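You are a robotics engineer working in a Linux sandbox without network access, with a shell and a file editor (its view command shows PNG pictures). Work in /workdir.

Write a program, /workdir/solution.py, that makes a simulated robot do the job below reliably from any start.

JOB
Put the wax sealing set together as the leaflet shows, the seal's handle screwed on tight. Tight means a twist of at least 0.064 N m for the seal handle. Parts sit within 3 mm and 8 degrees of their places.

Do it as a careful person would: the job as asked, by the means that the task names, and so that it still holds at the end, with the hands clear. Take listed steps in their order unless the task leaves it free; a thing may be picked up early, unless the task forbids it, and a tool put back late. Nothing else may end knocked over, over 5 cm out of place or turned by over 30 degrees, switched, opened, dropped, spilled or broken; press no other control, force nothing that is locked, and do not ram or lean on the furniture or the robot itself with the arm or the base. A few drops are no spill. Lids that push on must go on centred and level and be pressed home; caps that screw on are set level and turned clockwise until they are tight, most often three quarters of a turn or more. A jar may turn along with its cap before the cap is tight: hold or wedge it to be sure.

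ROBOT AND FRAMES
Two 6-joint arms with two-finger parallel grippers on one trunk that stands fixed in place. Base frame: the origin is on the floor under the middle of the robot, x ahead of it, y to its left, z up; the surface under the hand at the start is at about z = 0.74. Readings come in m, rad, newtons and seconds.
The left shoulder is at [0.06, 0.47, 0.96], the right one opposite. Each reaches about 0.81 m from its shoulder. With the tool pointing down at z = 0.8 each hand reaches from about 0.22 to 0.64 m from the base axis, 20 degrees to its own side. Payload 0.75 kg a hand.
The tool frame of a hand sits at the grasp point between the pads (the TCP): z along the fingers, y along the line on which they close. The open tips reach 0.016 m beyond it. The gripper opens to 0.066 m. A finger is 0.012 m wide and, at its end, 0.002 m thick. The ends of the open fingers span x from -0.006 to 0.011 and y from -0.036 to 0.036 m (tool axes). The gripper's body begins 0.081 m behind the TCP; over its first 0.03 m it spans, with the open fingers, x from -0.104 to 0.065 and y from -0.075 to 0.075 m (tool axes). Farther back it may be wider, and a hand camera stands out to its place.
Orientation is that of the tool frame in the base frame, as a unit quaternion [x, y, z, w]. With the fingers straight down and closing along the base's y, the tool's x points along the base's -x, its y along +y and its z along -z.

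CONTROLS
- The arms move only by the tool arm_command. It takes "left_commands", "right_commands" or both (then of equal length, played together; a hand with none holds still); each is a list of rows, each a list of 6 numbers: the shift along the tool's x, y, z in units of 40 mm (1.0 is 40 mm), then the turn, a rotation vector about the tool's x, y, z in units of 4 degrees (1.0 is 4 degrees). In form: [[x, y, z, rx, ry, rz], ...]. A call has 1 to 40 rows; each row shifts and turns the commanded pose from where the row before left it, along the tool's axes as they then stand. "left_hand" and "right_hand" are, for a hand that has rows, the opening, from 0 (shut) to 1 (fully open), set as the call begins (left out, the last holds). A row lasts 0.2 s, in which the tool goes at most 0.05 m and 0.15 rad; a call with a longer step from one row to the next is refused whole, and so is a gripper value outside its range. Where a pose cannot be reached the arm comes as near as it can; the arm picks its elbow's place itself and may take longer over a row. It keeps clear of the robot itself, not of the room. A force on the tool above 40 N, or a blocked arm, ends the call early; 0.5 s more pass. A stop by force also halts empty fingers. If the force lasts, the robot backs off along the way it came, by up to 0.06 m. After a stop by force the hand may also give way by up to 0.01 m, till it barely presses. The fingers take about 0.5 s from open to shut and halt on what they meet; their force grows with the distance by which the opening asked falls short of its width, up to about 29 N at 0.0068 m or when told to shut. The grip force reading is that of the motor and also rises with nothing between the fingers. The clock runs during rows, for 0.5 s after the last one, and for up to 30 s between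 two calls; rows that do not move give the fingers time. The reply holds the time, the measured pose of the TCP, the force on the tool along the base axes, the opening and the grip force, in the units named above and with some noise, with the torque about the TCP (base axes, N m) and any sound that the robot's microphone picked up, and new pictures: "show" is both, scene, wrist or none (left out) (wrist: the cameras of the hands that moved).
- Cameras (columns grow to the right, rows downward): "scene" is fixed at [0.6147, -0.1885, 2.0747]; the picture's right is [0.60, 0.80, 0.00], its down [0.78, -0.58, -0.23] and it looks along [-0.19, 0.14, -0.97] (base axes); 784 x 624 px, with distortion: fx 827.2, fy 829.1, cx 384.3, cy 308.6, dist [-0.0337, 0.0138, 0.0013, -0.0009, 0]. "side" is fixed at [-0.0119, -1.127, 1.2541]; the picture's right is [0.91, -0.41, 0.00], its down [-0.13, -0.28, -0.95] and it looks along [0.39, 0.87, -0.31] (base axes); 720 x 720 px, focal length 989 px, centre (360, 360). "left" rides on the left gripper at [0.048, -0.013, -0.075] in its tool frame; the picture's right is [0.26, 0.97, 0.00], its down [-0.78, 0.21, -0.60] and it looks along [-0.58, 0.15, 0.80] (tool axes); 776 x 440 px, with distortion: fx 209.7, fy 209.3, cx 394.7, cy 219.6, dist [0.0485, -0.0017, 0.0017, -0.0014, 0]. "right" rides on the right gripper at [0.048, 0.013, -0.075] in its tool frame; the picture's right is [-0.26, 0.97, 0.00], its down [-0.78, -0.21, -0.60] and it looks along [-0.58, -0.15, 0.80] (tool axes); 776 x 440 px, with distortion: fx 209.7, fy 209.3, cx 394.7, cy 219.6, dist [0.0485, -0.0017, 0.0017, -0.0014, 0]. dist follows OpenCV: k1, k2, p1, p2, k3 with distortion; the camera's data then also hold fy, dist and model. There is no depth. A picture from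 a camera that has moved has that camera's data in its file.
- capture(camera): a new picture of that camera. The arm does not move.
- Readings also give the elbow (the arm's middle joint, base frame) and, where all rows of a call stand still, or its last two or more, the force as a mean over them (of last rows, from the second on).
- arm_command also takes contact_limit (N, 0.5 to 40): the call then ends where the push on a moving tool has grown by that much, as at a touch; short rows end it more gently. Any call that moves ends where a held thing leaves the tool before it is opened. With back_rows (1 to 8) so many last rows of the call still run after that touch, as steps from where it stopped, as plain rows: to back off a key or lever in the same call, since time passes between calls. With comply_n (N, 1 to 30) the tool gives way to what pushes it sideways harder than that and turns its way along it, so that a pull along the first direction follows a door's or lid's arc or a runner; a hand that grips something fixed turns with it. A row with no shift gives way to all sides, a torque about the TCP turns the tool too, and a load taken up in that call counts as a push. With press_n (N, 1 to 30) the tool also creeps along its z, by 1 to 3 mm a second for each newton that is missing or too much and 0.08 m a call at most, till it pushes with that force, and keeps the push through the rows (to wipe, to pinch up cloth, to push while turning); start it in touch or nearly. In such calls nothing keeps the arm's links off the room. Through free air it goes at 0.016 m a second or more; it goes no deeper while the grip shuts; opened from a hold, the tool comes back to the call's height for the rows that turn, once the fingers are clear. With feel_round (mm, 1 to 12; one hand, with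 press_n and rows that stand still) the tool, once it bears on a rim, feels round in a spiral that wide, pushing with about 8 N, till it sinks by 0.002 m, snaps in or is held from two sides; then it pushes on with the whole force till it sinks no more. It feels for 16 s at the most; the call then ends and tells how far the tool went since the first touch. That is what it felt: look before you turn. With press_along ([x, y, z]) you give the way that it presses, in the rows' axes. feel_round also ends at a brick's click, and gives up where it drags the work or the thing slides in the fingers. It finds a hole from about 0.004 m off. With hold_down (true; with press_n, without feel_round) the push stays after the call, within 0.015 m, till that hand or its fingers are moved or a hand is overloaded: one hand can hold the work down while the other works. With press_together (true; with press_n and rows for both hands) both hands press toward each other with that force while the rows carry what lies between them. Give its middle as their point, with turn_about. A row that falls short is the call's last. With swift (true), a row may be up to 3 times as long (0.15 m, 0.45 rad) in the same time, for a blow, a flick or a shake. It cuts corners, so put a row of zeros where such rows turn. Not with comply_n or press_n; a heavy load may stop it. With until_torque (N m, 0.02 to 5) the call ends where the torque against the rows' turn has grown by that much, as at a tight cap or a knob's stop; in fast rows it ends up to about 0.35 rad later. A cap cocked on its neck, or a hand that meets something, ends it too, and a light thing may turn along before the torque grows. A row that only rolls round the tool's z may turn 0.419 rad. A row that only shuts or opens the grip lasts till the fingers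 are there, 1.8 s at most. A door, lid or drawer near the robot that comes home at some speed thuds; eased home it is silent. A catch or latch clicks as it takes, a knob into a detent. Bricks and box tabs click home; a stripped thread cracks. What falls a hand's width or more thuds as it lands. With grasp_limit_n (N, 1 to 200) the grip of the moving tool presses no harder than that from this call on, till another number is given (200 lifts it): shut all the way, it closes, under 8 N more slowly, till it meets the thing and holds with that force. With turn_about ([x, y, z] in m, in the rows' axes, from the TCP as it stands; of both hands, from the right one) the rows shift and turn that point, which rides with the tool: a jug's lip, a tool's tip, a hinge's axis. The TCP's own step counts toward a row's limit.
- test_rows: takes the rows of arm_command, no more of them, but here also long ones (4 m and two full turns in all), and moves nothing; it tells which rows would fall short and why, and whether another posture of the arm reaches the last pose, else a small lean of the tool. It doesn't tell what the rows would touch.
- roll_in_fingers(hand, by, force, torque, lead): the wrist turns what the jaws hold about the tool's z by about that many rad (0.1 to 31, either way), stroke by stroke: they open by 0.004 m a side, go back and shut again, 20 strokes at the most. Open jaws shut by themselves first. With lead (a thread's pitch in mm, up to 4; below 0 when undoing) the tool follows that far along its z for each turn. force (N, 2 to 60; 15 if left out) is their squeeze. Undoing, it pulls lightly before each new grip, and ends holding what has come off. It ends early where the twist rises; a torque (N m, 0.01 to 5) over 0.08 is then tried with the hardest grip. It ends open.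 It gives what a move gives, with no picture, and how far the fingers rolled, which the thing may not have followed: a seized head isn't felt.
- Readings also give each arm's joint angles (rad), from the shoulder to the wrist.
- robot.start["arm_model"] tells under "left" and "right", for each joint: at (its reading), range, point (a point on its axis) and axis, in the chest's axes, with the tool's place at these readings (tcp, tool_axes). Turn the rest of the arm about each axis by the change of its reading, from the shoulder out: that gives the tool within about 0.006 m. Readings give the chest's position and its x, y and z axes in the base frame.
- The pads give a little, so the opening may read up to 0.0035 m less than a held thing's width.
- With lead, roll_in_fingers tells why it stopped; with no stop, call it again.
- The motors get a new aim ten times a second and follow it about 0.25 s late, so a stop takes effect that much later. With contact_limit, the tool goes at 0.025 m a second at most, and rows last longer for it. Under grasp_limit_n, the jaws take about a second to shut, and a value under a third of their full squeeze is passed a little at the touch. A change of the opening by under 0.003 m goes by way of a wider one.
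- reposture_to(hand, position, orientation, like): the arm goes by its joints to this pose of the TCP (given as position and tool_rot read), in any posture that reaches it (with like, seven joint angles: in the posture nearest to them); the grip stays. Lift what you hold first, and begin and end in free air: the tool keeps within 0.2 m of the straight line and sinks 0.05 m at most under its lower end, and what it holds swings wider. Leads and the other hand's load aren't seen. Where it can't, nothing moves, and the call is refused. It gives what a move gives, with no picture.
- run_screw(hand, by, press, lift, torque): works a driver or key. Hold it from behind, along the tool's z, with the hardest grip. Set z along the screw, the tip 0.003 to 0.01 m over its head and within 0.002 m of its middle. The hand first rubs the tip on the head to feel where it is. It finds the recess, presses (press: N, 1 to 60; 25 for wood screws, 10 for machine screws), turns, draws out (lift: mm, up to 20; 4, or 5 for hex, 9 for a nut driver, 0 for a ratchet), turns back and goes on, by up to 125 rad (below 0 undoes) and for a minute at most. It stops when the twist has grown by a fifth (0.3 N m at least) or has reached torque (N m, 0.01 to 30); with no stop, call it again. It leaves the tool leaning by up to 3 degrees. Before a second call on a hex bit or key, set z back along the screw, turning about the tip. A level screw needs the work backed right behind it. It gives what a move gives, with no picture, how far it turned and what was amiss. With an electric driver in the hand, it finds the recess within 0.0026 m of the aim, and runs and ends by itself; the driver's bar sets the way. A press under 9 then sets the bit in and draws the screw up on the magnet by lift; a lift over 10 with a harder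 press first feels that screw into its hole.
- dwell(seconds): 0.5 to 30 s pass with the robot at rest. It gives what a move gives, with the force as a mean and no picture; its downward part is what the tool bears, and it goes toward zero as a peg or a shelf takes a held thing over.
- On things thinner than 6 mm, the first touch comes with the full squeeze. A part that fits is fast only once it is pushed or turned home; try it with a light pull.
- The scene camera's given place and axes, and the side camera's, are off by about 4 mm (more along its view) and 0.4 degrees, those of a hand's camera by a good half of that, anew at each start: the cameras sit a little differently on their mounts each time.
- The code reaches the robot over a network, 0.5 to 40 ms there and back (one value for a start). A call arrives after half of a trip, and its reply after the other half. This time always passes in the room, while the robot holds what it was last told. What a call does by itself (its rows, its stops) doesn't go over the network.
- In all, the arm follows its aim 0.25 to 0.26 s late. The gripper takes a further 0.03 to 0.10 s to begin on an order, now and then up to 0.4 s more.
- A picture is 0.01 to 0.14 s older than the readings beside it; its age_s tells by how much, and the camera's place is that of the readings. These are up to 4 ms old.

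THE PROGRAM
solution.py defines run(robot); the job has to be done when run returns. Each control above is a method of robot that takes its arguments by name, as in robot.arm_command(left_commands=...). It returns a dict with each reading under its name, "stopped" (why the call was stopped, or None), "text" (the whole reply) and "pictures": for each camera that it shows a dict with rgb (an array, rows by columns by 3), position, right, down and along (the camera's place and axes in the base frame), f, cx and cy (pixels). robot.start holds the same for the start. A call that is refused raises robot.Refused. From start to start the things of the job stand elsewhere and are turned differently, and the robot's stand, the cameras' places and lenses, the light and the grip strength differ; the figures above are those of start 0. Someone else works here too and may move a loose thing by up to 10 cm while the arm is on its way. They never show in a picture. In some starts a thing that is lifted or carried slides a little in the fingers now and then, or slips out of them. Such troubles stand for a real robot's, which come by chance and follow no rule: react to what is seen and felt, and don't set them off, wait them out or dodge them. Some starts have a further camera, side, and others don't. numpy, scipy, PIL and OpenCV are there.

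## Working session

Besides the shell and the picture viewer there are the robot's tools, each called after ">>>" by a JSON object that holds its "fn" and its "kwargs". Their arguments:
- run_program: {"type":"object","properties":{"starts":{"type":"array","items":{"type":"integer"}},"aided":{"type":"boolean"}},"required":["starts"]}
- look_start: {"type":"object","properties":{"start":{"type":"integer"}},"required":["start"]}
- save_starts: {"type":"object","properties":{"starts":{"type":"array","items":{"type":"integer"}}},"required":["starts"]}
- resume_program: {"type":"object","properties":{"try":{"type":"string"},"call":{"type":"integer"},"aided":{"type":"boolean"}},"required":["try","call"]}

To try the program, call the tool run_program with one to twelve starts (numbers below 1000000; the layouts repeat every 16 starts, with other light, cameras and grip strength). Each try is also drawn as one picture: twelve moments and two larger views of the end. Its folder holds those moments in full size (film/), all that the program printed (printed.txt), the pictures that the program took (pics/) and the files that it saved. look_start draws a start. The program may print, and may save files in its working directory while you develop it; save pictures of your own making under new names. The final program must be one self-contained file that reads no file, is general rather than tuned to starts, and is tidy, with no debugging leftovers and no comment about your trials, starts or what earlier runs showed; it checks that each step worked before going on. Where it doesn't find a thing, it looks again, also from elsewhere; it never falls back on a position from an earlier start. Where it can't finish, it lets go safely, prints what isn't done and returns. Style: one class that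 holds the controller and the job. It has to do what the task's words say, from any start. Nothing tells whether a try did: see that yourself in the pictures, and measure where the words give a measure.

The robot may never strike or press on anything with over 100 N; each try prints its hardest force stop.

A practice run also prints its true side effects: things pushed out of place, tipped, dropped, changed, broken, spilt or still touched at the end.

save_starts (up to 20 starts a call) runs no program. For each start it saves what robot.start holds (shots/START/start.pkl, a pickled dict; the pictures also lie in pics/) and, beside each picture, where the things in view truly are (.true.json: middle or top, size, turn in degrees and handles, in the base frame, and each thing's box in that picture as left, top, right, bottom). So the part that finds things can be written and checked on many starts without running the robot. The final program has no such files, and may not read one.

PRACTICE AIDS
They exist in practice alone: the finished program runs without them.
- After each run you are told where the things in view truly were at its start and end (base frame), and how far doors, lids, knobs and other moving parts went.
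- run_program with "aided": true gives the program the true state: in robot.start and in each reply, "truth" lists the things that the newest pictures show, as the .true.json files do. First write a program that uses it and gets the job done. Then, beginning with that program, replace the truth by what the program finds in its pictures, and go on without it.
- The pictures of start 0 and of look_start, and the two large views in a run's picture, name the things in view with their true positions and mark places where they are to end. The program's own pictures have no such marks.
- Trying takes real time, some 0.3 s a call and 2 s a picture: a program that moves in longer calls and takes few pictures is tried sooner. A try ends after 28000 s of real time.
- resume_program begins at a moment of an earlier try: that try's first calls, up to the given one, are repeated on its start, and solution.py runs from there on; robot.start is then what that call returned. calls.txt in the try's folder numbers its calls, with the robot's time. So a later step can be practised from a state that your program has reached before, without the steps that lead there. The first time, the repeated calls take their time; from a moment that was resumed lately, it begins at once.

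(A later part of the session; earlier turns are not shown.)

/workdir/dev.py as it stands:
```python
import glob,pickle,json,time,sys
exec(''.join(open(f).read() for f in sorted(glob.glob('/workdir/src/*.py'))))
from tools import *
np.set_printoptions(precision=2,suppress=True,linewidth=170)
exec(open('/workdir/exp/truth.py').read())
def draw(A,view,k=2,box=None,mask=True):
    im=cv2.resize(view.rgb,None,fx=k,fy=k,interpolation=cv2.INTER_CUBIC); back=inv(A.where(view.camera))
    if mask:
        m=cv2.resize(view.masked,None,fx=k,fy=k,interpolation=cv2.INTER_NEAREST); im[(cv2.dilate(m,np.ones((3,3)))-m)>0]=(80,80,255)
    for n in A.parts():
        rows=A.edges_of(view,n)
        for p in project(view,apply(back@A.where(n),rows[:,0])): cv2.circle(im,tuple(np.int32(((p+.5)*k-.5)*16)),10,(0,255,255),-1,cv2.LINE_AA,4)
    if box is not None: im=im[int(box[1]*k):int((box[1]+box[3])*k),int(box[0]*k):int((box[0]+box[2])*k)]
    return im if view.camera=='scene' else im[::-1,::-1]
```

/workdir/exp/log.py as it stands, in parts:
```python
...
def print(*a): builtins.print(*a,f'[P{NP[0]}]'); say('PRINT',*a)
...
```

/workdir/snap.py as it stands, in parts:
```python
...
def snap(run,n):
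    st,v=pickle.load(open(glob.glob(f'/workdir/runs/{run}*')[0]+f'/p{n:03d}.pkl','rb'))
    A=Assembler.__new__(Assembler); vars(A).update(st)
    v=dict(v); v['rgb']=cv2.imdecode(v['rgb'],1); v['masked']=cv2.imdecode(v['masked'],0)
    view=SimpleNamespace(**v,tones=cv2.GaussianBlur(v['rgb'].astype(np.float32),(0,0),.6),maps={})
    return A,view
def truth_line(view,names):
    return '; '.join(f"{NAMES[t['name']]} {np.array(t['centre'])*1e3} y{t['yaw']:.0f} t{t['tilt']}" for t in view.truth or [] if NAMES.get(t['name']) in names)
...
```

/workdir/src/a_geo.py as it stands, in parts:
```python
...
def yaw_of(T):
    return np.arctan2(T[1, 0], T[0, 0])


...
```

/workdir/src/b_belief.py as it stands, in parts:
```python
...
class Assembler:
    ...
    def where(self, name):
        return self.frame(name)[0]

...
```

```bash
cd /workdir && cat exp/log.py exp/truth.py; cat snap.py bias.py; ls runs; df -h /workdir | tail -1
```

```text
# ---- development logging
import pickle,functools,time,copy,traceback,builtins
np.set_printoptions(precision=1,suppress=True,linewidth=200)
LOG=open('log.txt','w'); DEPTH=[0]; NP=[0]; CALLS=[0]; REC=[]; NOTES=[]; T0=time.time(); SIM=[0]
def say(*a): builtins.print(' '*DEPTH[0]+' '.join(map(str,a)),file=LOG,flush=True)
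def print(*a): builtins.print(*a,f'[P{NP[0]}]'); say('PRINT',*a)
def mmdeg(g): return np.array(g)*([1e3]*3+[57.3]*3)
def short(a):
    if isinstance(a,np.ndarray) and a.shape==(4,4): return str(a[:3,3]*1e3)+f'/{np.degrees(yaw_of(a)):.0f}/{np.degrees(tilt_of(a)):.0f}'
    if isinstance(a,np.ndarray): return str(a*1e3) if a.size<7 else f'..{len(a)}'
    if isinstance(a,float): return f'{a:.4g}'
    if isinstance(a,dict): return ' '.join(f'{k}={short(v)}' for k,v in a.items())
    if isinstance(a,SimpleNamespace): return '..' if hasattr(a,'rgb') else short(vars(a))
    if isinstance(a,(list,tuple)): return '..' if len(a)>3 else ','.join(map(short,a))
    return str(a)
def traced(name):
    f=getattr(Assembler,name)
    def g(s,*a,**k):
        say(f'>{name}',*map(short,a),short(k),f'#{CALLS[0]} t{SIM[0]:.0f}/{time.time()-T0:.0f}'); DEPTH[0]+=1
        try: r=f(s,*a,**k)
        finally: DEPTH[0]-=1
        if r is not None: say(f'<{name}',short(r))
        return r
    setattr(Assembler,name,g)
def overlay(A,view,k=2):
    im=cv2.resize(view.rgb,None,fx=k,fy=k,interpolation=cv2.INTER_CUBIC); back=inv(A.where(view.camera))
    for n in A.parts():
        for p in project(view,apply(back@A.where(n),A.edges_of(view,n)[::2,0])): cv2.circle(im,tuple(np.int32(((p+.5)*k-.5)*16)),12,(0,255,255),-1,cv2.LINE_AA,4)
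    return im if view.camera=='scene' else im[::-1,::-1]
class Spy:
    def __init__(s,r): s.r=r; s.start=r.start; s.truth=None; s.Refused=r.Refused
    def __getattr__(s,n):
        def f(**k):
            rep=getattr(s.r,n)(**k); CALLS[0]+=1; SIM[0]=rep.get('time',SIM[0])
            if rep.get('truth'): s.truth=rep['truth']
            if rep.get('stopped'): say('STOPPED',rep['stopped'])
            for l in rep['text'].split('\n'):
                if l.strip() and not l.startswith(('time','left_','right_','chest','truth','left joints allow','right joints allow')) and n!='capture': say('TEXT',l[:300])
            return rep
        return f
_take_in=Assembler.take_in; _measure=Assembler.measure; _accept=Assembler.accept; _send=Assembler.send; _creep=Assembler.creep; _spot=Assembler.spot; _follow=Assembler.follow; _plan=Assembler.plan; _init=Assembler.__init__; _finish=Assembler.finish
def tag(name): return name[:3]+(name[-1] if name[-1].isdigit() else "")
def measure(s,view,name,rows,extra=NO_DOUBT):
    r=_measure(s,view,name,rows,extra); NOTES.append((f'{tag(name)}/{len(rows)}:' if extra is NO_DOUBT else '+')+f'{r.share*100:.0f}'); return r
def accept(s,view,name,fit):
    d=gap(s.relative(name,view.camera)[0],fit.pose); _accept(s,view,name,fit)
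    if norm(d[:3])>2.5*MM or fit.extra.any(): NOTES.append(f'({norm(d[:3])*1e3:.0f}mm{"W" if fit.extra.any() else ""})')
def state_of(s):
    state={k:copy.deepcopy(v) for k,v in vars(s).items() if k not in('robot','view','reply')}; state['reply']={k:v for k,v in s.reply.items() if k!='pictures'}; return state
def brief(T): return f'{T[:3,3]*1e3} ax{np.degrees(T[:2,2])} yaw{np.degrees(yaw_of(T)):.1f}'
def take_in(s,view,needed=()):
    NP[0]+=1
    pickle.dump((state_of(s),{**{k:(cv2.imencode('.png',v)[1] if k in('rgb','masked') else v) for k,v in vars(view).items() if k not in('tones','maps')},'needed':needed,'truth':s.robot.truth}),open(f'p{NP[0]:03d}.pkl','wb'))
    r=_take_in(s,view,needed)
    say(f'P{NP[0]} #{CALLS[0]}',' '.join(NOTES).replace(' +','+').replace(' (','(')); NOTES.clear()
    h=view.camera.split()[0]; n=s.held(h) if h in SIDES else None
    if n: say('  held',n,brief(s.local[n]),'on board',brief(inv(s.where('board'))@s.where(n)),'w',s.width(h))
    for n in needed:
        if s.parent[n]=='board': say('  ',n,'on board',brief(s.local[n]),f'board {brief(s.where("board"))}' if n=='handle' else '')
    return r
def send(s,hand,aims,*a,**k):
    try: return _send(s,hand,aims,*a,**k)
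    finally: REC.append((CALLS[0],hand,s.aim[hand].copy(),s.joints[hand].copy(),{k:v for k,v in s.reply.items() if k.startswith(hand)}))
def creep(s,hand,miss,point,*a,**k):
    p=apply(s.where(hand),point); r=_creep(s,hand,miss,point,*a,**k); R=s.reply
    say('c',miss[:3]*1e3,'went',(apply(s.where(hand),point)-p)*1e3,'F',np.array(R[hand+'_contact_force'])); return r
def follow(s,hand,path,still=0,push=0.,**k):
    _follow(s,hand,path,still,push,**k)
    if push:
        R=s.reply; T=forward(hand,s.joints[hand])[0]
        say('s',mmdeg(gap(T@pose(PAD),forward(hand,path[-1])[0]@pose(PAD))),'Fz',R[hand+'_contact_force'][2],'Tz %.0f'%(np.array(R[hand+'_ft_torque'])@T[:3,2]*1e3),'w',R[hand+'_grip_width'])
def spot(s,view,top,name):
    r=_spot(s,view,top,name); say('spot',name,r and (s.parent[name],brief(s.where(name)))); return r
def plan(s,name,start,ends):
    r=_plan(s,name,start,ends)
    if DEPTH[0]<2: say('plan',name,short(r))
    return r
def init(s,robot): _init(s,Spy(robot))
def finish(s):
    _finish(s); pickle.dump(REC,open('log.pkl','wb')); pickle.dump(state_of(s),open('end.pkl','wb')); say('END',SIM[0],time.time()-T0)
Assembler.measure=measure; Assembler.accept=accept; Assembler.take_in=take_in; Assembler.send=send; Assembler.creep=creep; Assembler.spot=spot; Assembler.follow=follow; Assembler.plan=plan; Assembler.__init__=init; Assembler.finish=finish
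for n in 'take put sink let_go grip settle screw plan_stopover plan_strokes survey fit stroke anchor recover align inspect set_down travel'.split(): traced(n)

NAMES={'sealing set board':'board','tealight':'tealight','stove pillar':'pillar','stove ring':'ring','melting spoon':'spoon','square seal head':'head','seal handle':'handle','pillar rack':'rack'}
def world(truth,raw=False):
    W={}; k=0
    for t in truth:
        n=NAMES.get(t['name'])
        if not n: continue
        T=flat(*t['centre'][:2],t['foot_top_z'][0],np.radians(t['yaw']))
        if n=='spoon': T[2,3]=0.755; T=T@pose((-0.0395,0,0))@pose(axes=rot((0,6.5*DEG,0)))
        if n=='pillar': k+=1; n=f'pillar {k}'; T[2,3]=.7447
        W[n]=(flat(*t['centre'],np.radians(t['yaw'])),t['tilt']) if raw else T
    return W
def seed(A,truth,noise=0,rng=None):
    for n,T in world(truth).items():
        if noise: T=nudge(T,rng.normal(size=6)*[noise*MM,noise*MM,0,0,0,noise*DEG])
        A.suppose(n,None,T,spread((2.5,2.5,.4 if n=='spoon' or n in PILLARS else .05),(1,1,3) if n=='spoon' else (.5,.5,1) if n in PILLARS else (.02,.02,3)))
from dev import *
def snap(run,n):
    st,v=pickle.load(open(glob.glob(f'/workdir/runs/{run}*')[0]+f'/p{n:03d}.pkl','rb'))
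    A=Assembler.__new__(Assembler); vars(A).update(st)
    v=dict(v); v['rgb']=cv2.imdecode(v['rgb'],1); v['masked']=cv2.imdecode(v['masked'],0)
    view=SimpleNamespace(**v,tones=cv2.GaussianBlur(v['rgb'].astype(np.float32),(0,0),.6),maps={})
    return A,view
def truth_line(view,names):
    return '; '.join(f"{NAMES[t['name']]} {np.array(t['centre'])*1e3} y{t['yaw']:.0f} t{t['tilt']}" for t in view.truth or [] if NAMES.get(t['name']) in names)
if __name__=='__main__':
    run=sys.argv[1]; ims=[]; ns=[int(a) for a in sys.argv[2:] if a.isdigit()]; names=[a for a in sys.argv[2:] if not a.isdigit()]
    for n in ns:
        A,view=snap(run,n); A.take_in(view,view.needed); print(n,truth_line(view,names))
        im=draw(A,view,2,None,False); 
        im=im[100:800,300:1250] if view.camera!='scene' else cv2.resize(im,(950,700),interpolation=cv2.INTER_AREA)
        ims.append(cv2.resize(im,None,fx=.66,fy=.66,interpolation=cv2.INTER_AREA) if len(ns)>2 else im)
    sheet(ims,2,labels=ns)
from snap import *
MID={'teal':[0,0,.0075],'pill':[0,0,.028],'ring':[0,0,.005],'spoo':[.0395,0,-.0025],'head':[0,0,.0105],'hand':[0,0,.033]}
def error(A,v,n):
    W=world(v.truth or [],True)
    if 'board' not in W: return None
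    B=A.where('board'); mid=apply(A.where(n),MID[n[:4]])-raised(B,.007)[:3,3]
    c=[t[0][:3,3]-W['board'][0][:3,3] for m,t in W.items() if m[:4]==n[:4]]
    if not c or norm(mid[:2])>.09: return None
    e=min((mid-x for x in c),key=norm); cam=A.where(v.camera); ray=unit(A.where(n)[:3,3]-cam[:3,3]); f=unit(ray*[1,1,0])
    return np.array([e@f,e@np.cross(UP,f),e[2]])*1e3
if __name__=='__main__':
  for run in sys.argv[1:]:
    d=glob.glob(f'runs/{run}*')[0]; E={}
    for f in sorted(glob.glob(d+'/p*.pkl'))[:170]:
        A,v=snap(run,int(f[-7:-4])); h=v.camera.split()[0]
        if h not in SIDES: continue
        ns=[n for n in v.needed if n in PARTS and A.parent[n] is not None and A.parent[n]!='rack']
        if not ns: continue
        A.take_in(v,v.needed)
        for n in ns:
            e=error(A,v,n)
            if e is not None: E.setdefault((n[:4],'held' if A.parent[n] in SIDES else 'set'),[]).append(e)
    print(run,'(ahead,side,up)',*[f'\n  {k[0]} {k[1]} n{len(e)} {np.mean(e,0)} sd {np.std(e,0)}' for k,e in E.items()])
002_start10
003_start0
004_start0
004_start10
004_start7
005_start1
005_start2
006_start1
006_start2
007_start2
008_start2
009_start1
010_start1
011_start1
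012_start1
013_start1
014_start1
015_start1
016_start1
018_start1
018_start3
/dev/vda        252G  2.7G   79G   4% /
```

View /workdir/start0/pics/000_scene.png

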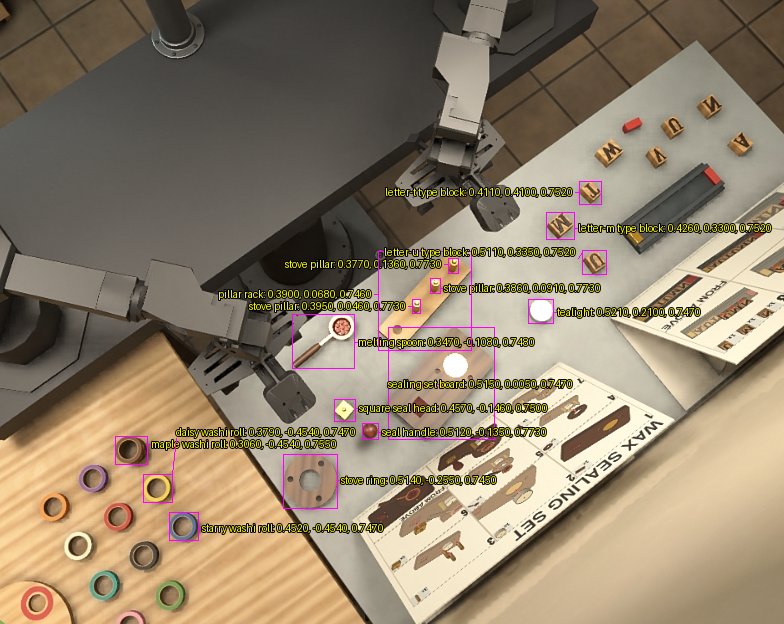

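```bash
cd /workdir && grep -n ">screw" runs/018_start1/log.txt runs/018_start3/log.txt; awk '/>screw/{c++} c==1' runs/018_start1/log.txt | grep -v "grip\|settle" | cut -c1-190 | sed -n '1,30p;95,175p'
```

```text
runs/018_start1/log.txt:429:>screw  #340 t445/578
runs/018_start1/log.txt:742:>screw  #565 t774/1126
runs/018_start1/log.txt:802:>screw  #603 t842/1216
runs/018_start3/log.txt:799:>screw  #620 t659/914
runs/018_start3/log.txt:1168:>screw  #878 t1049/1597
>screw  #340 t445/578
 >plan_strokes  #340 t445/578
 <plan_strokes right,[-2.7  0.  56.5]/180/160,..28
 >travel right [519.3 -81.1 863.3]/-75/160 0.04  #340 t445/579
 P78 #344 boa/244:93 spo/198:25 rin/140:85 han/119:73+73+71+72 hea/49:88 rac/31:97 pil3/21:86
    handle on board [53.7  0.7 27.1] ax[-0.1  0.4] yaw105.8 board [517.6 -25.  740. ] ax[-0.1  0.1] yaw-90.0
 P79 #346 boa/233:95 han/228:78+79 spo/149:28 rin/107:73 hea/49:90 rac/46:98
    handle on board [53.7  0.7 26.9] ax[-0.2  0.3] yaw105.3 board [517.5 -25.  740. ] ax[-0.1  0.1] yaw-90.0
  c [-0.5 -0.2 -2.7] went [-1.3 -1.  -6. ] F [-14.6 -10.    0.2]
  c [0.4 0.6 1.5] went [0.4 0.4 1. ] F [-16.  -10.4   0. ]
 >stroke right 27  #348 t457/595
  s [-0.2  0.2  0.3  0.4  0.1 -0.4] Fz 3.5 Tz -25 w 0.0223
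  s [-0.3  0.7  0.4  0.2 -0.2 -0.1] Fz 4.3 Tz 25 w 0.0223
  s [-0.2  0.5  0.5  0.  -0.2  0.1] Fz 4.8 Tz 15 w 0.0223
  s [-0.1  0.5  0.5 -0.  -0.   0.1] Fz 4.1 Tz -24 w 0.0223
  s [-0.6  0.7  0.4 -0.5 -0.1 -0. ] Fz 7.3 Tz -41 w 0.0223
  s [ 0.3  1.3  0.3 -0.4 -0.2  0.2] Fz 5.9 Tz -66 w 0.0223
  s [ 0.1  0.6  0.4  0.1 -0.2  0.3] Fz 7.1 Tz 9 w 0.0223
  s [ 0.2  0.9  0.4 -0.2 -0.1  0.1] Fz 7.1 Tz -75 w 0.0223
  s [ 0.   0.2  0.5  0.1 -0.1  0.1] Fz 8.3 Tz -55 w 0.0223
 <stroke False
 P80 #361 boa/231:94 han/232:78+78 spo/151:29 rin/98:91 rac/49:98 hea/49:86
    handle on board [53.8  0.6 26.9] ax[0.1 0.6] yaw105.1 board [517.5 -25.7 740. ] ax[-0.1  0.1] yaw-90.1
  c [ 0.4 -1.5  1.3] went [-0.5 -0.1  1.3] F [-15.7 -10.6   0.3]
  c [ 0.7 -1.4  0.4] went [ 0.7 -2.5 -1.4] F [7.  4.6 1.5]
 >stroke right 27  #363 t480/637
  s [-0.1  0.6  0.4  0.1 -0.2 -0.7] Fz 3.3 Tz 21 w 0.0227
  s [0.2 0.7 0.6 0.1 0.2 0.1] Fz 3.1 Tz 58 w 0.0227
  s [-0.1  0.5  0.5  0.1 -0.3  0.1] Fz 3.0 Tz 7 w 0.0227
  s [-0.4  0.6  0.7  0.1 -0.5 -0. ] Fz 3.3 Tz -29 w 0.0227
  s [ 0.2  0.8  0.7 -0.  -0.2  0.3] Fz 6.4 Tz -20 w 0.0228
  s [-0.3  0.7  0.6  0.   0.1  0.3] Fz 8.0 Tz 18 w 0.0228
  s [-0.4  1.   0.6 -0.2 -0.1  0.2] Fz 6.4 Tz -14 w 0.0228
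  s [ 0.   0.8  0.4 -0.4  0.1  0.3] Fz 6.9 Tz -29 w 0.0228
  s [-0.3  0.7  0.3 -0.1 -0.   0.2] Fz 6.5 Tz -35 w 0.0228
 <stroke False
 P85 #440 boa/233:91 han/228:84+82 spo/148:30 rin/106:92 rac/50:98 hea/49:63
    handle on board [54.3  0.2 25.5] ax[0.1 0.7] yaw105.0 board [517.8 -27.1 740. ] ax[-0.1  0.1] yaw-90.2
  c [ 0.4 -2.9 -0. ] went [ 0.  -1.9 -0.8] F [4.9 3.2 1.8]
  c [ 0.4 -1.5  0.5] went [ 0.  -2.2  0. ] F [-12.9  -8.1   0.7]
 >stroke right 27  #442 t596/826
  s [-0.6  0.2  0.4  0.1 -0.  -0.6] Fz 3.7 Tz 0 w 0.0221
  s [-0.4  0.7  0.7  0.1 -0.2 -0.2] Fz 2.8 Tz -28 w 0.0221
  s [-0.4  0.9  0.8  0.2 -0.2  0.2] Fz 2.3 Tz 11 w 0.0221
  s [-0.2  1.   0.6  0.  -0.1  0.3] Fz 3.7 Tz 4 w 0.0221
  s [-0.3  1.3  0.5 -0.3  0.1  0.2] Fz 6.4 Tz -57 w 0.0221
  s [-0.6  1.1  0.8 -0.2 -0.2  0.4] Fz 6.7 Tz -29 w 0.0221
  s [-0.1  1.   0.8 -0.2  0.   0.1] Fz 7.9 Tz -64 w 0.0221
  s [-0.5  0.9  0.8 -0.1 -0.3  0.1] Fz 8.5 Tz -101 w 0.0221
  s [-0.5  0.4  0.6 -0.  -0.1  0. ] Fz 8.5 Tz -40 w 0.0221
 <stroke False
 P86 #455 boa/235:91 han/227:81+81 spo/154:27 rin/105:92 rac/55:98 hea/49:63
    handle on board [54.3  0.2 24.8] ax[-0.   0.8] yaw105.0 board [517.9 -27.3 740. ] ax[-0.1  0.1] yaw-90.1
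  c [ 1.6 -2.6  0.5] went [ 1.1 -1.2  0. ] F [-11.4  -6.5   0.8]
  c [ 0.8 -1.8  0.5] went [ 1.1 -1.9  0. ] F [-15.9  -9.4   0.7]
 >stroke right 27  #457 t618/863
  s [ 0.2  0.8  0.   0.2 -0.1 -0.6] Fz 3.2 Tz -15 w 0.0223
  s [ 0.4  0.8  0.4  0.2 -0.1 -0.1] Fz 4.6 Tz 11 w 0.0223
  s [ 0.2  0.5  0.4 -0.1 -0.   0.3] Fz 3.9 Tz -5 w 0.0223
  s [ 0.2  0.5  0.7 -0.1 -0.1  0.2] Fz 4.3 Tz -12 w 0.0223
  s [ 0.1  0.6  0.6 -0.  -0.2  0.2] Fz 6.7 Tz -35 w 0.0223
  s [-0.4  0.7  0.4  0.  -0.2  0.3] Fz 6.0 Tz -53 w 0.0223
  s [-0.2  1.   0.2 -0.3  0.1  0.1] Fz 7.1 Tz -41 w 0.0223
  s [-0.3  0.7  0.1 -0.4  0.1  0.2] Fz 8.5 Tz -115 w 0.0223
  s [-0.3  0.3  0.3 -0.3 -0.1  0.3] Fz 7.4 Tz -30 w 0.0223
 <stroke False
 P87 #470 boa/234:92 han/229:77+77 spo/152:28 rin/112:88 rac/55:98 hea/49:59
    handle on board [54.2  0.2 24.5] ax[0.2 0.8] yaw105.0 board [517.8 -27.3 740. ] ax[-0.1  0.1] yaw-90.2
  c [ 0.3 -1.2 -0.1] went [-1.1 -0.  -1.4] F [2.4 2.5 1.6]
  c [ 1.1 -1.2  0.9] went [-0.1 -0.5 -0.8] F [-13.5  -8.4   0.6]
  c [ 1.1 -0.9  1.5] went [ 2.5 -1.3  2. ] F [-15.2  -9.6   0.9]
 >stroke right 27  #473 t642/901
  s [-0.   0.3  0.4  0.3  0.1 -0.5] Fz 3.0 Tz -26 w 0.0219
  s [-0.   0.5  0.3  0.4 -0.2 -0.3] Fz 2.2 Tz 29 w 0.0219
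  s [ 0.1  0.4  0.5  0.1 -0.1  0.1] Fz 3.6 Tz 12 w 0.0219
  s [-0.6  0.3  0.7 -0.1 -0.2  0.2] Fz 3.0 Tz -7 w 0.0219
  s [-0.5  1.   0.4 -0.4  0.   0.5] Fz 4.8 Tz 15 w 0.0219
  s [-0.4  1.1  0.4 -0.4  0.1  0.3] Fz 6.4 Tz -1 w 0.0219
  s [-0.6  0.7  0.3 -0.   0.1  0.4] Fz 6.4 Tz -12 w 0.0219
  s [-0.8  1.   0.2 -0.2 -0.4  0.3] Fz 6.3 Tz -70 w 0.0219
  s [ 0.2  0.3  0.2 -0.1  0.1 -0.1] Fz 7.0 Tz -48 w 0.0219
 <stroke False
 P88 #486 boa/233:91 han/223:82+82 spo/154:28 rin/107:94 rac/58:98 hea/49:71
    handle on board [54.  -0.  24.1] ax[-0.1  0.8] yaw103.9 board [518.  -27.5 740. ] ax[-0.1  0.1] yaw-90.1
  c [ 1.7 -2.1 -0.3] went [ 1.7 -1.9 -0.1] F [-11.6  -8.    0.6]
  c [ 0.5 -0.8 -0.2] went [ 0.5 -0.9 -0.3] F [-9.9 -5.7  1.5]
 >stroke right 27  #488 t664/932
  s [-0.3  0.5  0.6  0.4 -0.1 -0.5] Fz 2.8 Tz -16 w 0.0221
  s [ 0.1  0.7  0.7  0.4  0.2 -0.3] Fz 3.1 Tz 60 w 0.0221
  s [-0.7  0.6  1.  -0.2 -0.3  0.1] Fz 2.7 Tz -54 w 0.0221
  s [-0.5  0.6  0.9  0.   0.2  0.2] Fz 2.1 Tz 2 w 0.0221
  s [-0.6  1.2  0.8 -0.3  0.1  0.6] Fz 6.0 Tz -34 w 0.0221
  s [-0.7  1.2  0.7 -0.1 -0.1  0.2] Fz 7.2 Tz -44 w 0.0221
  s [-0.5  1.3  0.6  0.1 -0.2  0.1] Fz 6.2 Tz -20 w 0.0221
  s [-0.3  1.4  0.6 -0.2 -0.2  0.3] Fz 6.0 Tz -60 w 0.0221
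  s [ 0.2  0.3  0.4 -0.1  0.   0.1] Fz 7.2 Tz -72 w 0.0221
 <stroke False
 P89 #501 boa/233:91 han/229:83+81 spo/154:25 rin/107:93 rac/54:98 hea/49:69
    handle on board [54.  -0.1 23.6] ax[-0.3  0.7] yaw103.9 board [517.9 -27.5 740.1] ax[-0.1  0.1] yaw-90.2
  c [ 1.6 -3.2 -0.3] went [ 0.6 -2.7 -2.4] F [-8.2 -5.3  1.6]
  c [ 1.1 -1.3  1.4] went [ 0.9 -1.   0.3] F [-5.8 -2.3  1.5]
  c [ 0.5 -0.6  1.3] went [ 0.2 -0.9 -0. ] F [-10.   -6.2   1.7]
 >stroke right 27  #504 t687/965
  s [-0.3  1.1  0.2  0.3  0.1 -0.7] Fz 3.2 Tz 19 w 0.0219
  s [-0.   1.1  0.4  0.5 -0.1  0.1] Fz 4.0 Tz 34 w 0.0219
  s [-0.4  1.2  0.6  0.1 -0.3  0.2] Fz 2.7 Tz 32 w 0.0219
  s [-0.6  1.1  0.8  0.2 -0.1  0.5] Fz 3.3 Tz -5 w 0.0219
  s [-0.7  1.6  0.8 -0.3  0.  -0. ] Fz 6.7 Tz -26 w 0.0219
  s [-0.5  1.6  0.7 -0.1 -0.2  0.1] Fz 6.2 Tz -130 w 0.0219
  s [-0.1  1.1  0.9  0.5 -0.3 -0.6] Fz 7.8 Tz -317 w 0.0225
  s [ 2.  -0.1  1.6 -0.6 -0.4  0.7] Fz 8.1 Tz -85 w 0.0221
```

View /workdir/start0/pics/000_side.png

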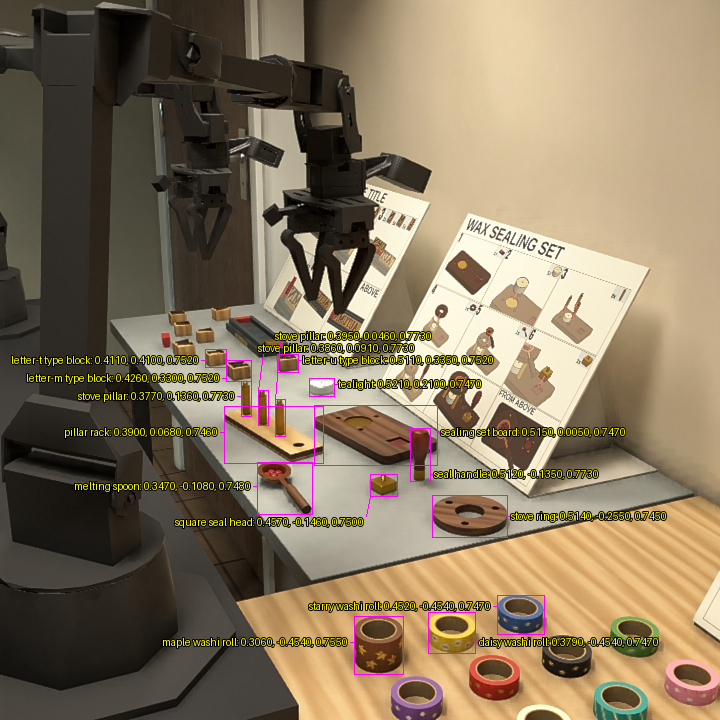

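```bash
cd /workdir && awk '/>screw/{c++} c==1' runs/018_start1/log.txt | grep -v "grip\|settle\|^  c" | cut -c1-150 | sed -n '145,215p'; echo ======; awk '/>screw/{c++} c==1' runs/018_start3/log.txt | grep -v "grip\|settle\|^  c" | awk '/^  s /{printf "%s/%s ", $(NF-2), $(NF-4); next} />stroke/{printf "\n%s: ", $3; next} /handle on board/{printf "\n   %s", $0}' | cut -c1-260
```

```text
  s [-0.5  1.6  0.7 -0.1 -0.2  0.1] Fz 6.2 Tz -130 w 0.0219
  s [-0.1  1.1  0.9  0.5 -0.3 -0.6] Fz 7.8 Tz -317 w 0.0225
  s [ 2.  -0.1  1.6 -0.6 -0.4  0.7] Fz 8.1 Tz -85 w 0.0221
  s [ 1.2 -1.   1.5 -0.2 -0.2 -0.6] Fz 7.3 Tz -288 w 0.0222
 <stroke False
 P90 #517 boa/233:93 han/228:79+79 spo/151:28 rin/113:89 hea/49:59 rac/49:100
    handle on board [54.2  0.1 23.5] ax[0.1 0.7] yaw103.8 board [517.7 -27.1 740.1] ax[-0.1  0.1] yaw-90.3
 >stroke right 27  #525 t715/1013
  s [-0.3  2.1 -0.2  0.7  0.7 -1.6] Fz 2.3 Tz -275 w 0.0225
  s [-0.7  2.6  0.2  0.  -0.2  0.6] Fz 1.6 Tz -86 w 0.0221
  s [-0.3  1.   0.4  0.1 -0.1 -0.5] Fz 1.4 Tz -276 w 0.0221
  s [ 1.3 -1.9  0.4 -0.2 -0.2  0.3] Fz 1.5 Tz -183 w 0.0218
 <stroke True
 P91 #533 han/230:84+85 boa/215:97 rin/101:82 spo/94:18 rac/63:97 hea/60:80 tea/22:68
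    handle on board [54.4  0.2 24.2] ax[-0.  0.] yaw103.4 board [518.8 -28.4 740.1] ax[-0.1  0.1] yaw-90.8
 >stroke right 20  #536 t728/1037
  s [ 0.6  0.5  1.   0.5 -0.1 -0.7] Fz 3.1 Tz -208 w 0.0225
  s [ 0.2  0.4  1.7 -0.  -0.4  0.5] Fz 2.0 Tz -43 w 0.0222
  s [ 0.2  0.5  2.   0.1  0.3 -0.4] Fz 6.5 Tz -281 w 0.0222
  s [ 0.7  1.1  2.3 -0.1 -0.5  0.7] Fz 5.8 Tz -48 w 0.022
  s [ 0.2  0.7  2.8  0.3 -0.3 -0.5] Fz 7.4 Tz -279 w 0.0225
  s [ 0.4  0.4  3.6 -0.6 -0.2  0.5] Fz 4.8 Tz -84 w 0.0224
  s [ 0.1  0.4  4.   0.1  0.1 -0.8] Fz 5.7 Tz -359 w 0.0224
 <stroke False
 P92 #547 han/229:79+77 boa/226:92 spo/153:29 rin/110:91 hea/50:76 rac/49:100 tea/22:73
    handle on board [54.2  0.3 23.4] ax[-0.2  0.3] yaw103.3 board [520.1 -28.5 740.1] ax[-0.1  0.1] yaw-93.4
 >stroke right 27  #551 t750/1078
  s [-0.6  1.6  0.3  0.4  0.6 -1.8] Fz 0.4 Tz -293 w 0.022
  s [-0.3  2.7  0.7  0.1 -0.2  0.3] Fz 2.5 Tz -90 w 0.0221
  s [-0.5  0.7  0.5  0.2 -0.1 -0.7] Fz -0.5 Tz -265 w 0.022
  s [ 1.5 -0.6  0.8 -0.2 -0.4  0.7] Fz 3.5 Tz -99 w 0.0216
  STOPPED stopped in row 3 (right hand): the held thing left the tool; the commanded pose is now the measured one
  TEXT stopped in row 3 (right hand): the held thing left the tool; the commanded pose is now the measured one
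  >anchor right  #557 t758/1098
PRINT Step failed: stopped in row 3 (right hand): the held thing left the tool; the commanded pose is now the measured one
>recover  #558 t758/1099
 >survey  #561 t764/1110
  >travel right [ 262.8 -460.1  986.5]/178/180  #561 t764/1110
  P93 #565 boa/246:48 rac/223:82 spo/158:67 rin/128:86(3mm) han/79:57 hea/35:77 pil2/23:83
  spot board False
======

       handle on board [54.6  0.9 27.3] ax[-0.6  0.5] yaw-41.1 board [480.4  -8.9 740.1] ax[-0.1  0. ] yaw-90.7
       handle on board [54.6  0.9 27.5] ax[-0.4  0.4] yaw-41.6 board [480.4  -8.9 740.1] ax[-0.1  0. ] yaw-90.7
32: -17/7.1 1/5.3 -10/4.6 35/5.2 -8/7.2 23/6.6 -0/6.3 21/6.4 -10/8.1 -9/7.3 -7/8.6 
       handle on board [54.4  0.7 26.8] ax[-0.3  0.1] yaw-43.7 board [480.   -9.1 740.1] ax[-0.1  0. ] yaw-90.9
32: 9/5.5 -6/4.1 2/4.2 2/4.3 27/2.8 -4/7.2 32/4.8 46/6.3 45/6.6 -37/6.7 -35/7.0 
       handle on board [54.5  0.2 26.7] ax[-0.4  0.1] yaw-43.7 board [482.7 -10.4 740.1] ax[-0.1  0. ] yaw-91.8
32: -5/5.0 -0/4.7 -14/3.6 -46/5.7 20/5.3 9/5.5 -11/7.6 -5/7.9 33/8.6 -32/7.3 -15/7.3 
       handle on board [54.1  0.3 26.2] ax[-0.4  0.1] yaw-43.7 board [482.7 -10.7 740.1] ax[-0.1  0. ] yaw-91.8
32: -27/7.0 30/5.7 8/4.5 13/4.7 -1/1.0 -1/6.1 38/5.5 38/6.9 3/5.6 5/7.9 -39/7.0 
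       handle on board [54.3  0.1 25.7] ax[-0.4  0. ] yaw-43.7 board [482.8 -10.6 740.1] ax[-0.1  0. ] yaw-91.8
32: -23/5.6 11/3.2 -7/4.1 -12/4.1 -34/2.1 13/6.6 30/4.5 6/7.3 -1/6.3 65/6.0 32/5.4 
       handle on board [54.5 -0.2 25.6] ax[-0.3  0.1] yaw-43.8 board [482.8 -10.7 740.1] ax[-0.1  0. ] yaw-91.9
32: -1/0.3 22/0.4 15/0.6 -1/1.3 15/-0.9 4/2.1 31/1.0 8/1.5 -25/3.0 -6/2.0 -21/2.6 
       handle on board [54.4 -0.3 24.7] ax[-0.4  0.1] yaw-43.8 board [482.4 -11.1 740.1] ax[-0.1  0. ] yaw-92.2
32: 34/5.5 11/5.9 -3/5.7 32/3.9 -11/3.0 54/7.4 30/6.6 23/6.1 32/6.7 31/5.0 36/4.6 
       handle on board [54.7 -0.4 24.5] ax[-0.3  0.1] yaw-43.9 board [482.6 -11.6 740.1] ax[-0.1  0. ] yaw-92.2
32: -36/4.2 -13/4.3 10/2.9 21/4.3 27/4.6 22/6.1 -2/3.0 -31/5.0 24/4.9 19/3.4 77/1.7 
       handle on board [54.8 -0.4 23.9] ax[-0.4  0.1] yaw-44.8 board [482.4 -11.6 740.1] ax[-0.1  0. ] yaw-92.3
32: -53/2.1 21/1.7 -18/2.3 37/3.6 25/2.0 20/3.8 -10/3.9 30/3.7 -23/3.6 3/2.7 -125/4.3 
       handle on board [54.2  0.  23.5] ax[-0.3  0.1] yaw-44.8 board [482.4 -12.3 740.1] ax[-0.1  0. ] yaw-92.3
32: -307/5.7 -234/3.6 
       handle on board [54.5  0.2 24.4] ax[0.  0.1] yaw-44.8 board [484.1 -12.9 740.1] ax[-0.1  0.1] yaw-95.0
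24: -307/1.5 -274/0.2 
       handle on board [54.7  0.2 24.4] ax[0.2 0.3] yaw-44.7 board [493.6 -17.9 739.9] ax[-0.3  0.2] yaw-104.6
24: -161/2.5 -247/4.4 
       handle on board [54.6  0.3 24.8] ax[0.3 0.2] yaw-44.7 board [493.7 -17.8 739.9] ax[-0.3  0.2] yaw-104.7
24: -189/4.0 -225/4.5 
       handle on board [54.6  0.4 24.8] ax[0.3 0.4] yaw-44.7 board [493.8 -17.6 739.9] ax[-0.3  0.2] yaw-104.8
24: -207/3.3 -254/3.9 
       handle on board [54.6  0.4 24.8] ax[0.4 0.5] yaw-44.8 board [493.8 -17.5 739.9] ax[-0.3  0.2] yaw-104.9
24: -230/4.5 -350/4.3 
       handle on board [54.   0.5 24.8] ax[0.4 0.9] yaw-44.6 board [499.6 -20.9 739.9] ax[-0.3  0.2] yaw-114.0
24: -165/3.6 -293/3.5 
       handle on board [54.3  0.3 24.4] ax[0.5 1. ] yaw-44.4 board [500.5 -21.4 739.9] ax[-0.3  0.2] yaw-114.4
24: -117/5.3 -410/4.6 -158/6.3 
       handle on board [54.3  0.4 24.3] ax[0.4 1. ] yaw-44.4 board [501.3 -22.  739.9] ax[-0.3  0.3] yaw-115.4
24: -177/3.6 -375/3.4 
```

```bash
cd /workdir && grep -h TEXT runs/018_start*/log.txt | sort | uniq -c | sort -rn | cut -c1-200 | head; ls runs/018_start3 | grep -v '^p[0-9]'; python - <<'E'
from snap import *
for n in (1,60,70,75,80,100):
    A,v=snap('018_start3',n); print(n,truth_line(v,['rack']),'| belief',A.where('rack')[:3,3]*1e3 if 'rack' in A.local else '', np.degrees(yaw_of(A.where('rack'))) if 'rack' in A.local else '')
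E
grep -n "^>fit\|^>screw\|rac/" runs/018_start3/log.txt | sed 's/\(P[0-9]*\).*\(rac[^ ]*\).*/\1 \2/' | awk '{printf "%s | ", $0}' | cut -c1-3000
```

```text
      2   TEXT stopped in row 3 (right hand): the held thing left the tool; the commanded pose is now the measured one
calls.txt
end.pkl
film
film.png
log.pkl
log.txt
pics
printed.txt
solution.py
1  | belief  
60 rack [372. 100. 746.] y-94 t0 | belief [371.15 101.04 739.97] 86.35315016268957
70 rack [370. 101. 746.] y-93 t0 | belief [371.11 101.28 739.89] 86.31732988633257
75 rack [368. 102. 746.] y-92 t0 | belief [370.86 101.63 739.83] 86.47209600942556
80 rack [368. 102. 746.] y-92 t0 | belief [370.94 101.81 739.83] 86.47422972537434
100 rack [368. 102. 746.] y-92 t0 | belief [370.99 102.29 739.84] 86.41635805103547
19: P3 rac/195:96 | 23: P4 rac/151:99 | 25: P5 rac/174:98 | 26:>fit tealight  #14 t75/73 | 183:>fit tealight  #136 t183/225 | 350:>fit pillar 1  #264 t282/375 | 354:  P54 rac/219:61 | 355:  P55 rac/197:97 | 356:  P56 rac/399:99 | 363:  P57 rac/199:99 | 398:>fit pillar 2  #302 t321/430 | 402:  P63 rac/156:99 | 403:  P64 rac/136:97 | 404:  P65 rac/138:99 | 412:  P66 rac/147:60 | 417:  P67 rac/52:58 | 419:  P68 rac/56:50 | 426:  P69 rac/54:70 | 438:  P70 rac/101:67 | 443:   P71 rac/66:64 | 445:>fit pillar 3  #338 t359/482 | 449:  P72 rac/241:32 | 450:  P73 rac/245:96 | 451:  P74 rac/237:100 | 459:  P75 rac/245:73 | 495:>fit ring  #377 t398/539 | 541:>fit spoon  #414 t448/606 | 545:  P90 rac/107:29 | 546:  P91 rac/107:63 | 547:  P92 rac/107:42 | 560:  P93 rac/62:90(4mm) | 565:  P94 rac/142:30 | 567:  P95 rac/141:25 | 574:  P96 rac/146:18 | 590:  P97 rac/163:34 | 595:   P98 rac/120:30 | 597:>fit head  #460 t496/676 | 601:  P99 rac/52:63 | 602:  P100 rac/39:46 | 610:  P102 rac/45:49 | 618:   P103 rac/33:39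 | 639:>fit spoon  #491 t528/724 | 643:  P108 rac/104:23 | 645:  P109 rac/117:21 | 647:  P110 rac/114:31 | 658:  P111 rac/134:26 | 663:  P112 rac/138:24 | 665:  P113 rac/136:30 | 672:  P114 rac/136:28 | 689:  P115 rac/199:31 | 694:   P116 rac/122:28 | 696:>fit head  #535 t564/779 | 700:  P117 rac/32:47 | 715:  P120 rac/21:52 | 750:>fit handle  #580 t607/841 | 757:  P128 rac/44:66 | 799:>screw  #620 t659/914 | 804: P135 rac/137:39 | 806: P136 rac/137:44 | 828: P137 rac/125:39 | 851: P138 rac/126:91(5mm) | 877: P139 rac/139:84 | 900: P140 rac/137:88 | 925: P141 rac/140:92 | 952: P142 rac/155:81 | 975: P143 rac/140:88 | 1003: P144 rac/143:87 | 1030: P145 rac/137:88 | 1061: P147 rac/36:92(3mm) | 1166:  P154 rac/161:49 | 1168:>screw  #878 t1049/1597 | 1172: P155 rac/240:96 | 1174: P156 rac/217:90 | 1218: P160 rac/105:54 | 1221: P161 rac/161:62 | 1227: P162 rac/161:63 | 1233: P163 rac/40:80 | 1236: P164 rac/95:74 | 1240: P165 rac/112:57 | 1243: P166 rac/75:95(3mm) | 1249:  P167 rac/161:58 | 1255:  P168 rac/161:60 | 1261:  P169 rac/37:86 | 1264:  P170 rac/101:71 | 1268:  P171 rac/112:94(4mm) | 1271:  P172 rac/74:97(3mm) | 1277:  P173 rac/161:67 | 1283:  P174 rac/161:66 | 1289:  P175 rac/39:85 | 1292:  P176 rac/94:100 | 1296:  P177 rac/114:85 | 1299:  P178 rac/75:95 | 1305:  P179 rac/161:70 | 1311:  P180 rac/161:70 | 1317:  P181 rac/39:85 | 1320:  P182 rac/93:100 | 1324:  P183 rac/112:88 | 1327:  P184 rac/71:97(3mm) | 1333:  P185 rac/161:71 | 1339:  P186 rac/161:71 | 1345:  P187 rac/40:100 | 1348:  P188 rac/87:100 | 1352:  P189 rac/112:93 | 1355:  P190 rac/67:91(4mm) | 1361:  P191 rac/161:80 | 1366:  P192 rac/161:100 | 1371:  P193 rac/40:100 | 1374:  P194 rac/87:100 | 1378:  P195 rac/112:93 | 1381:  P196 rac/69:87(5mm) | 1387:  P197 rac/161:100 | 1392:  P198 rac/161:100 | 1397: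  P199 rac/37:100 | 1400:  P200 rac/94:100 | 1404:  P201 rac/144:97 | 1407:  P202 rac/67:90(4mm) | 1413:  P203 rac/161:100 | 1418:  P204 rac/161:100 | 1423:  P205 rac/40:100 | 1426:  P2
```

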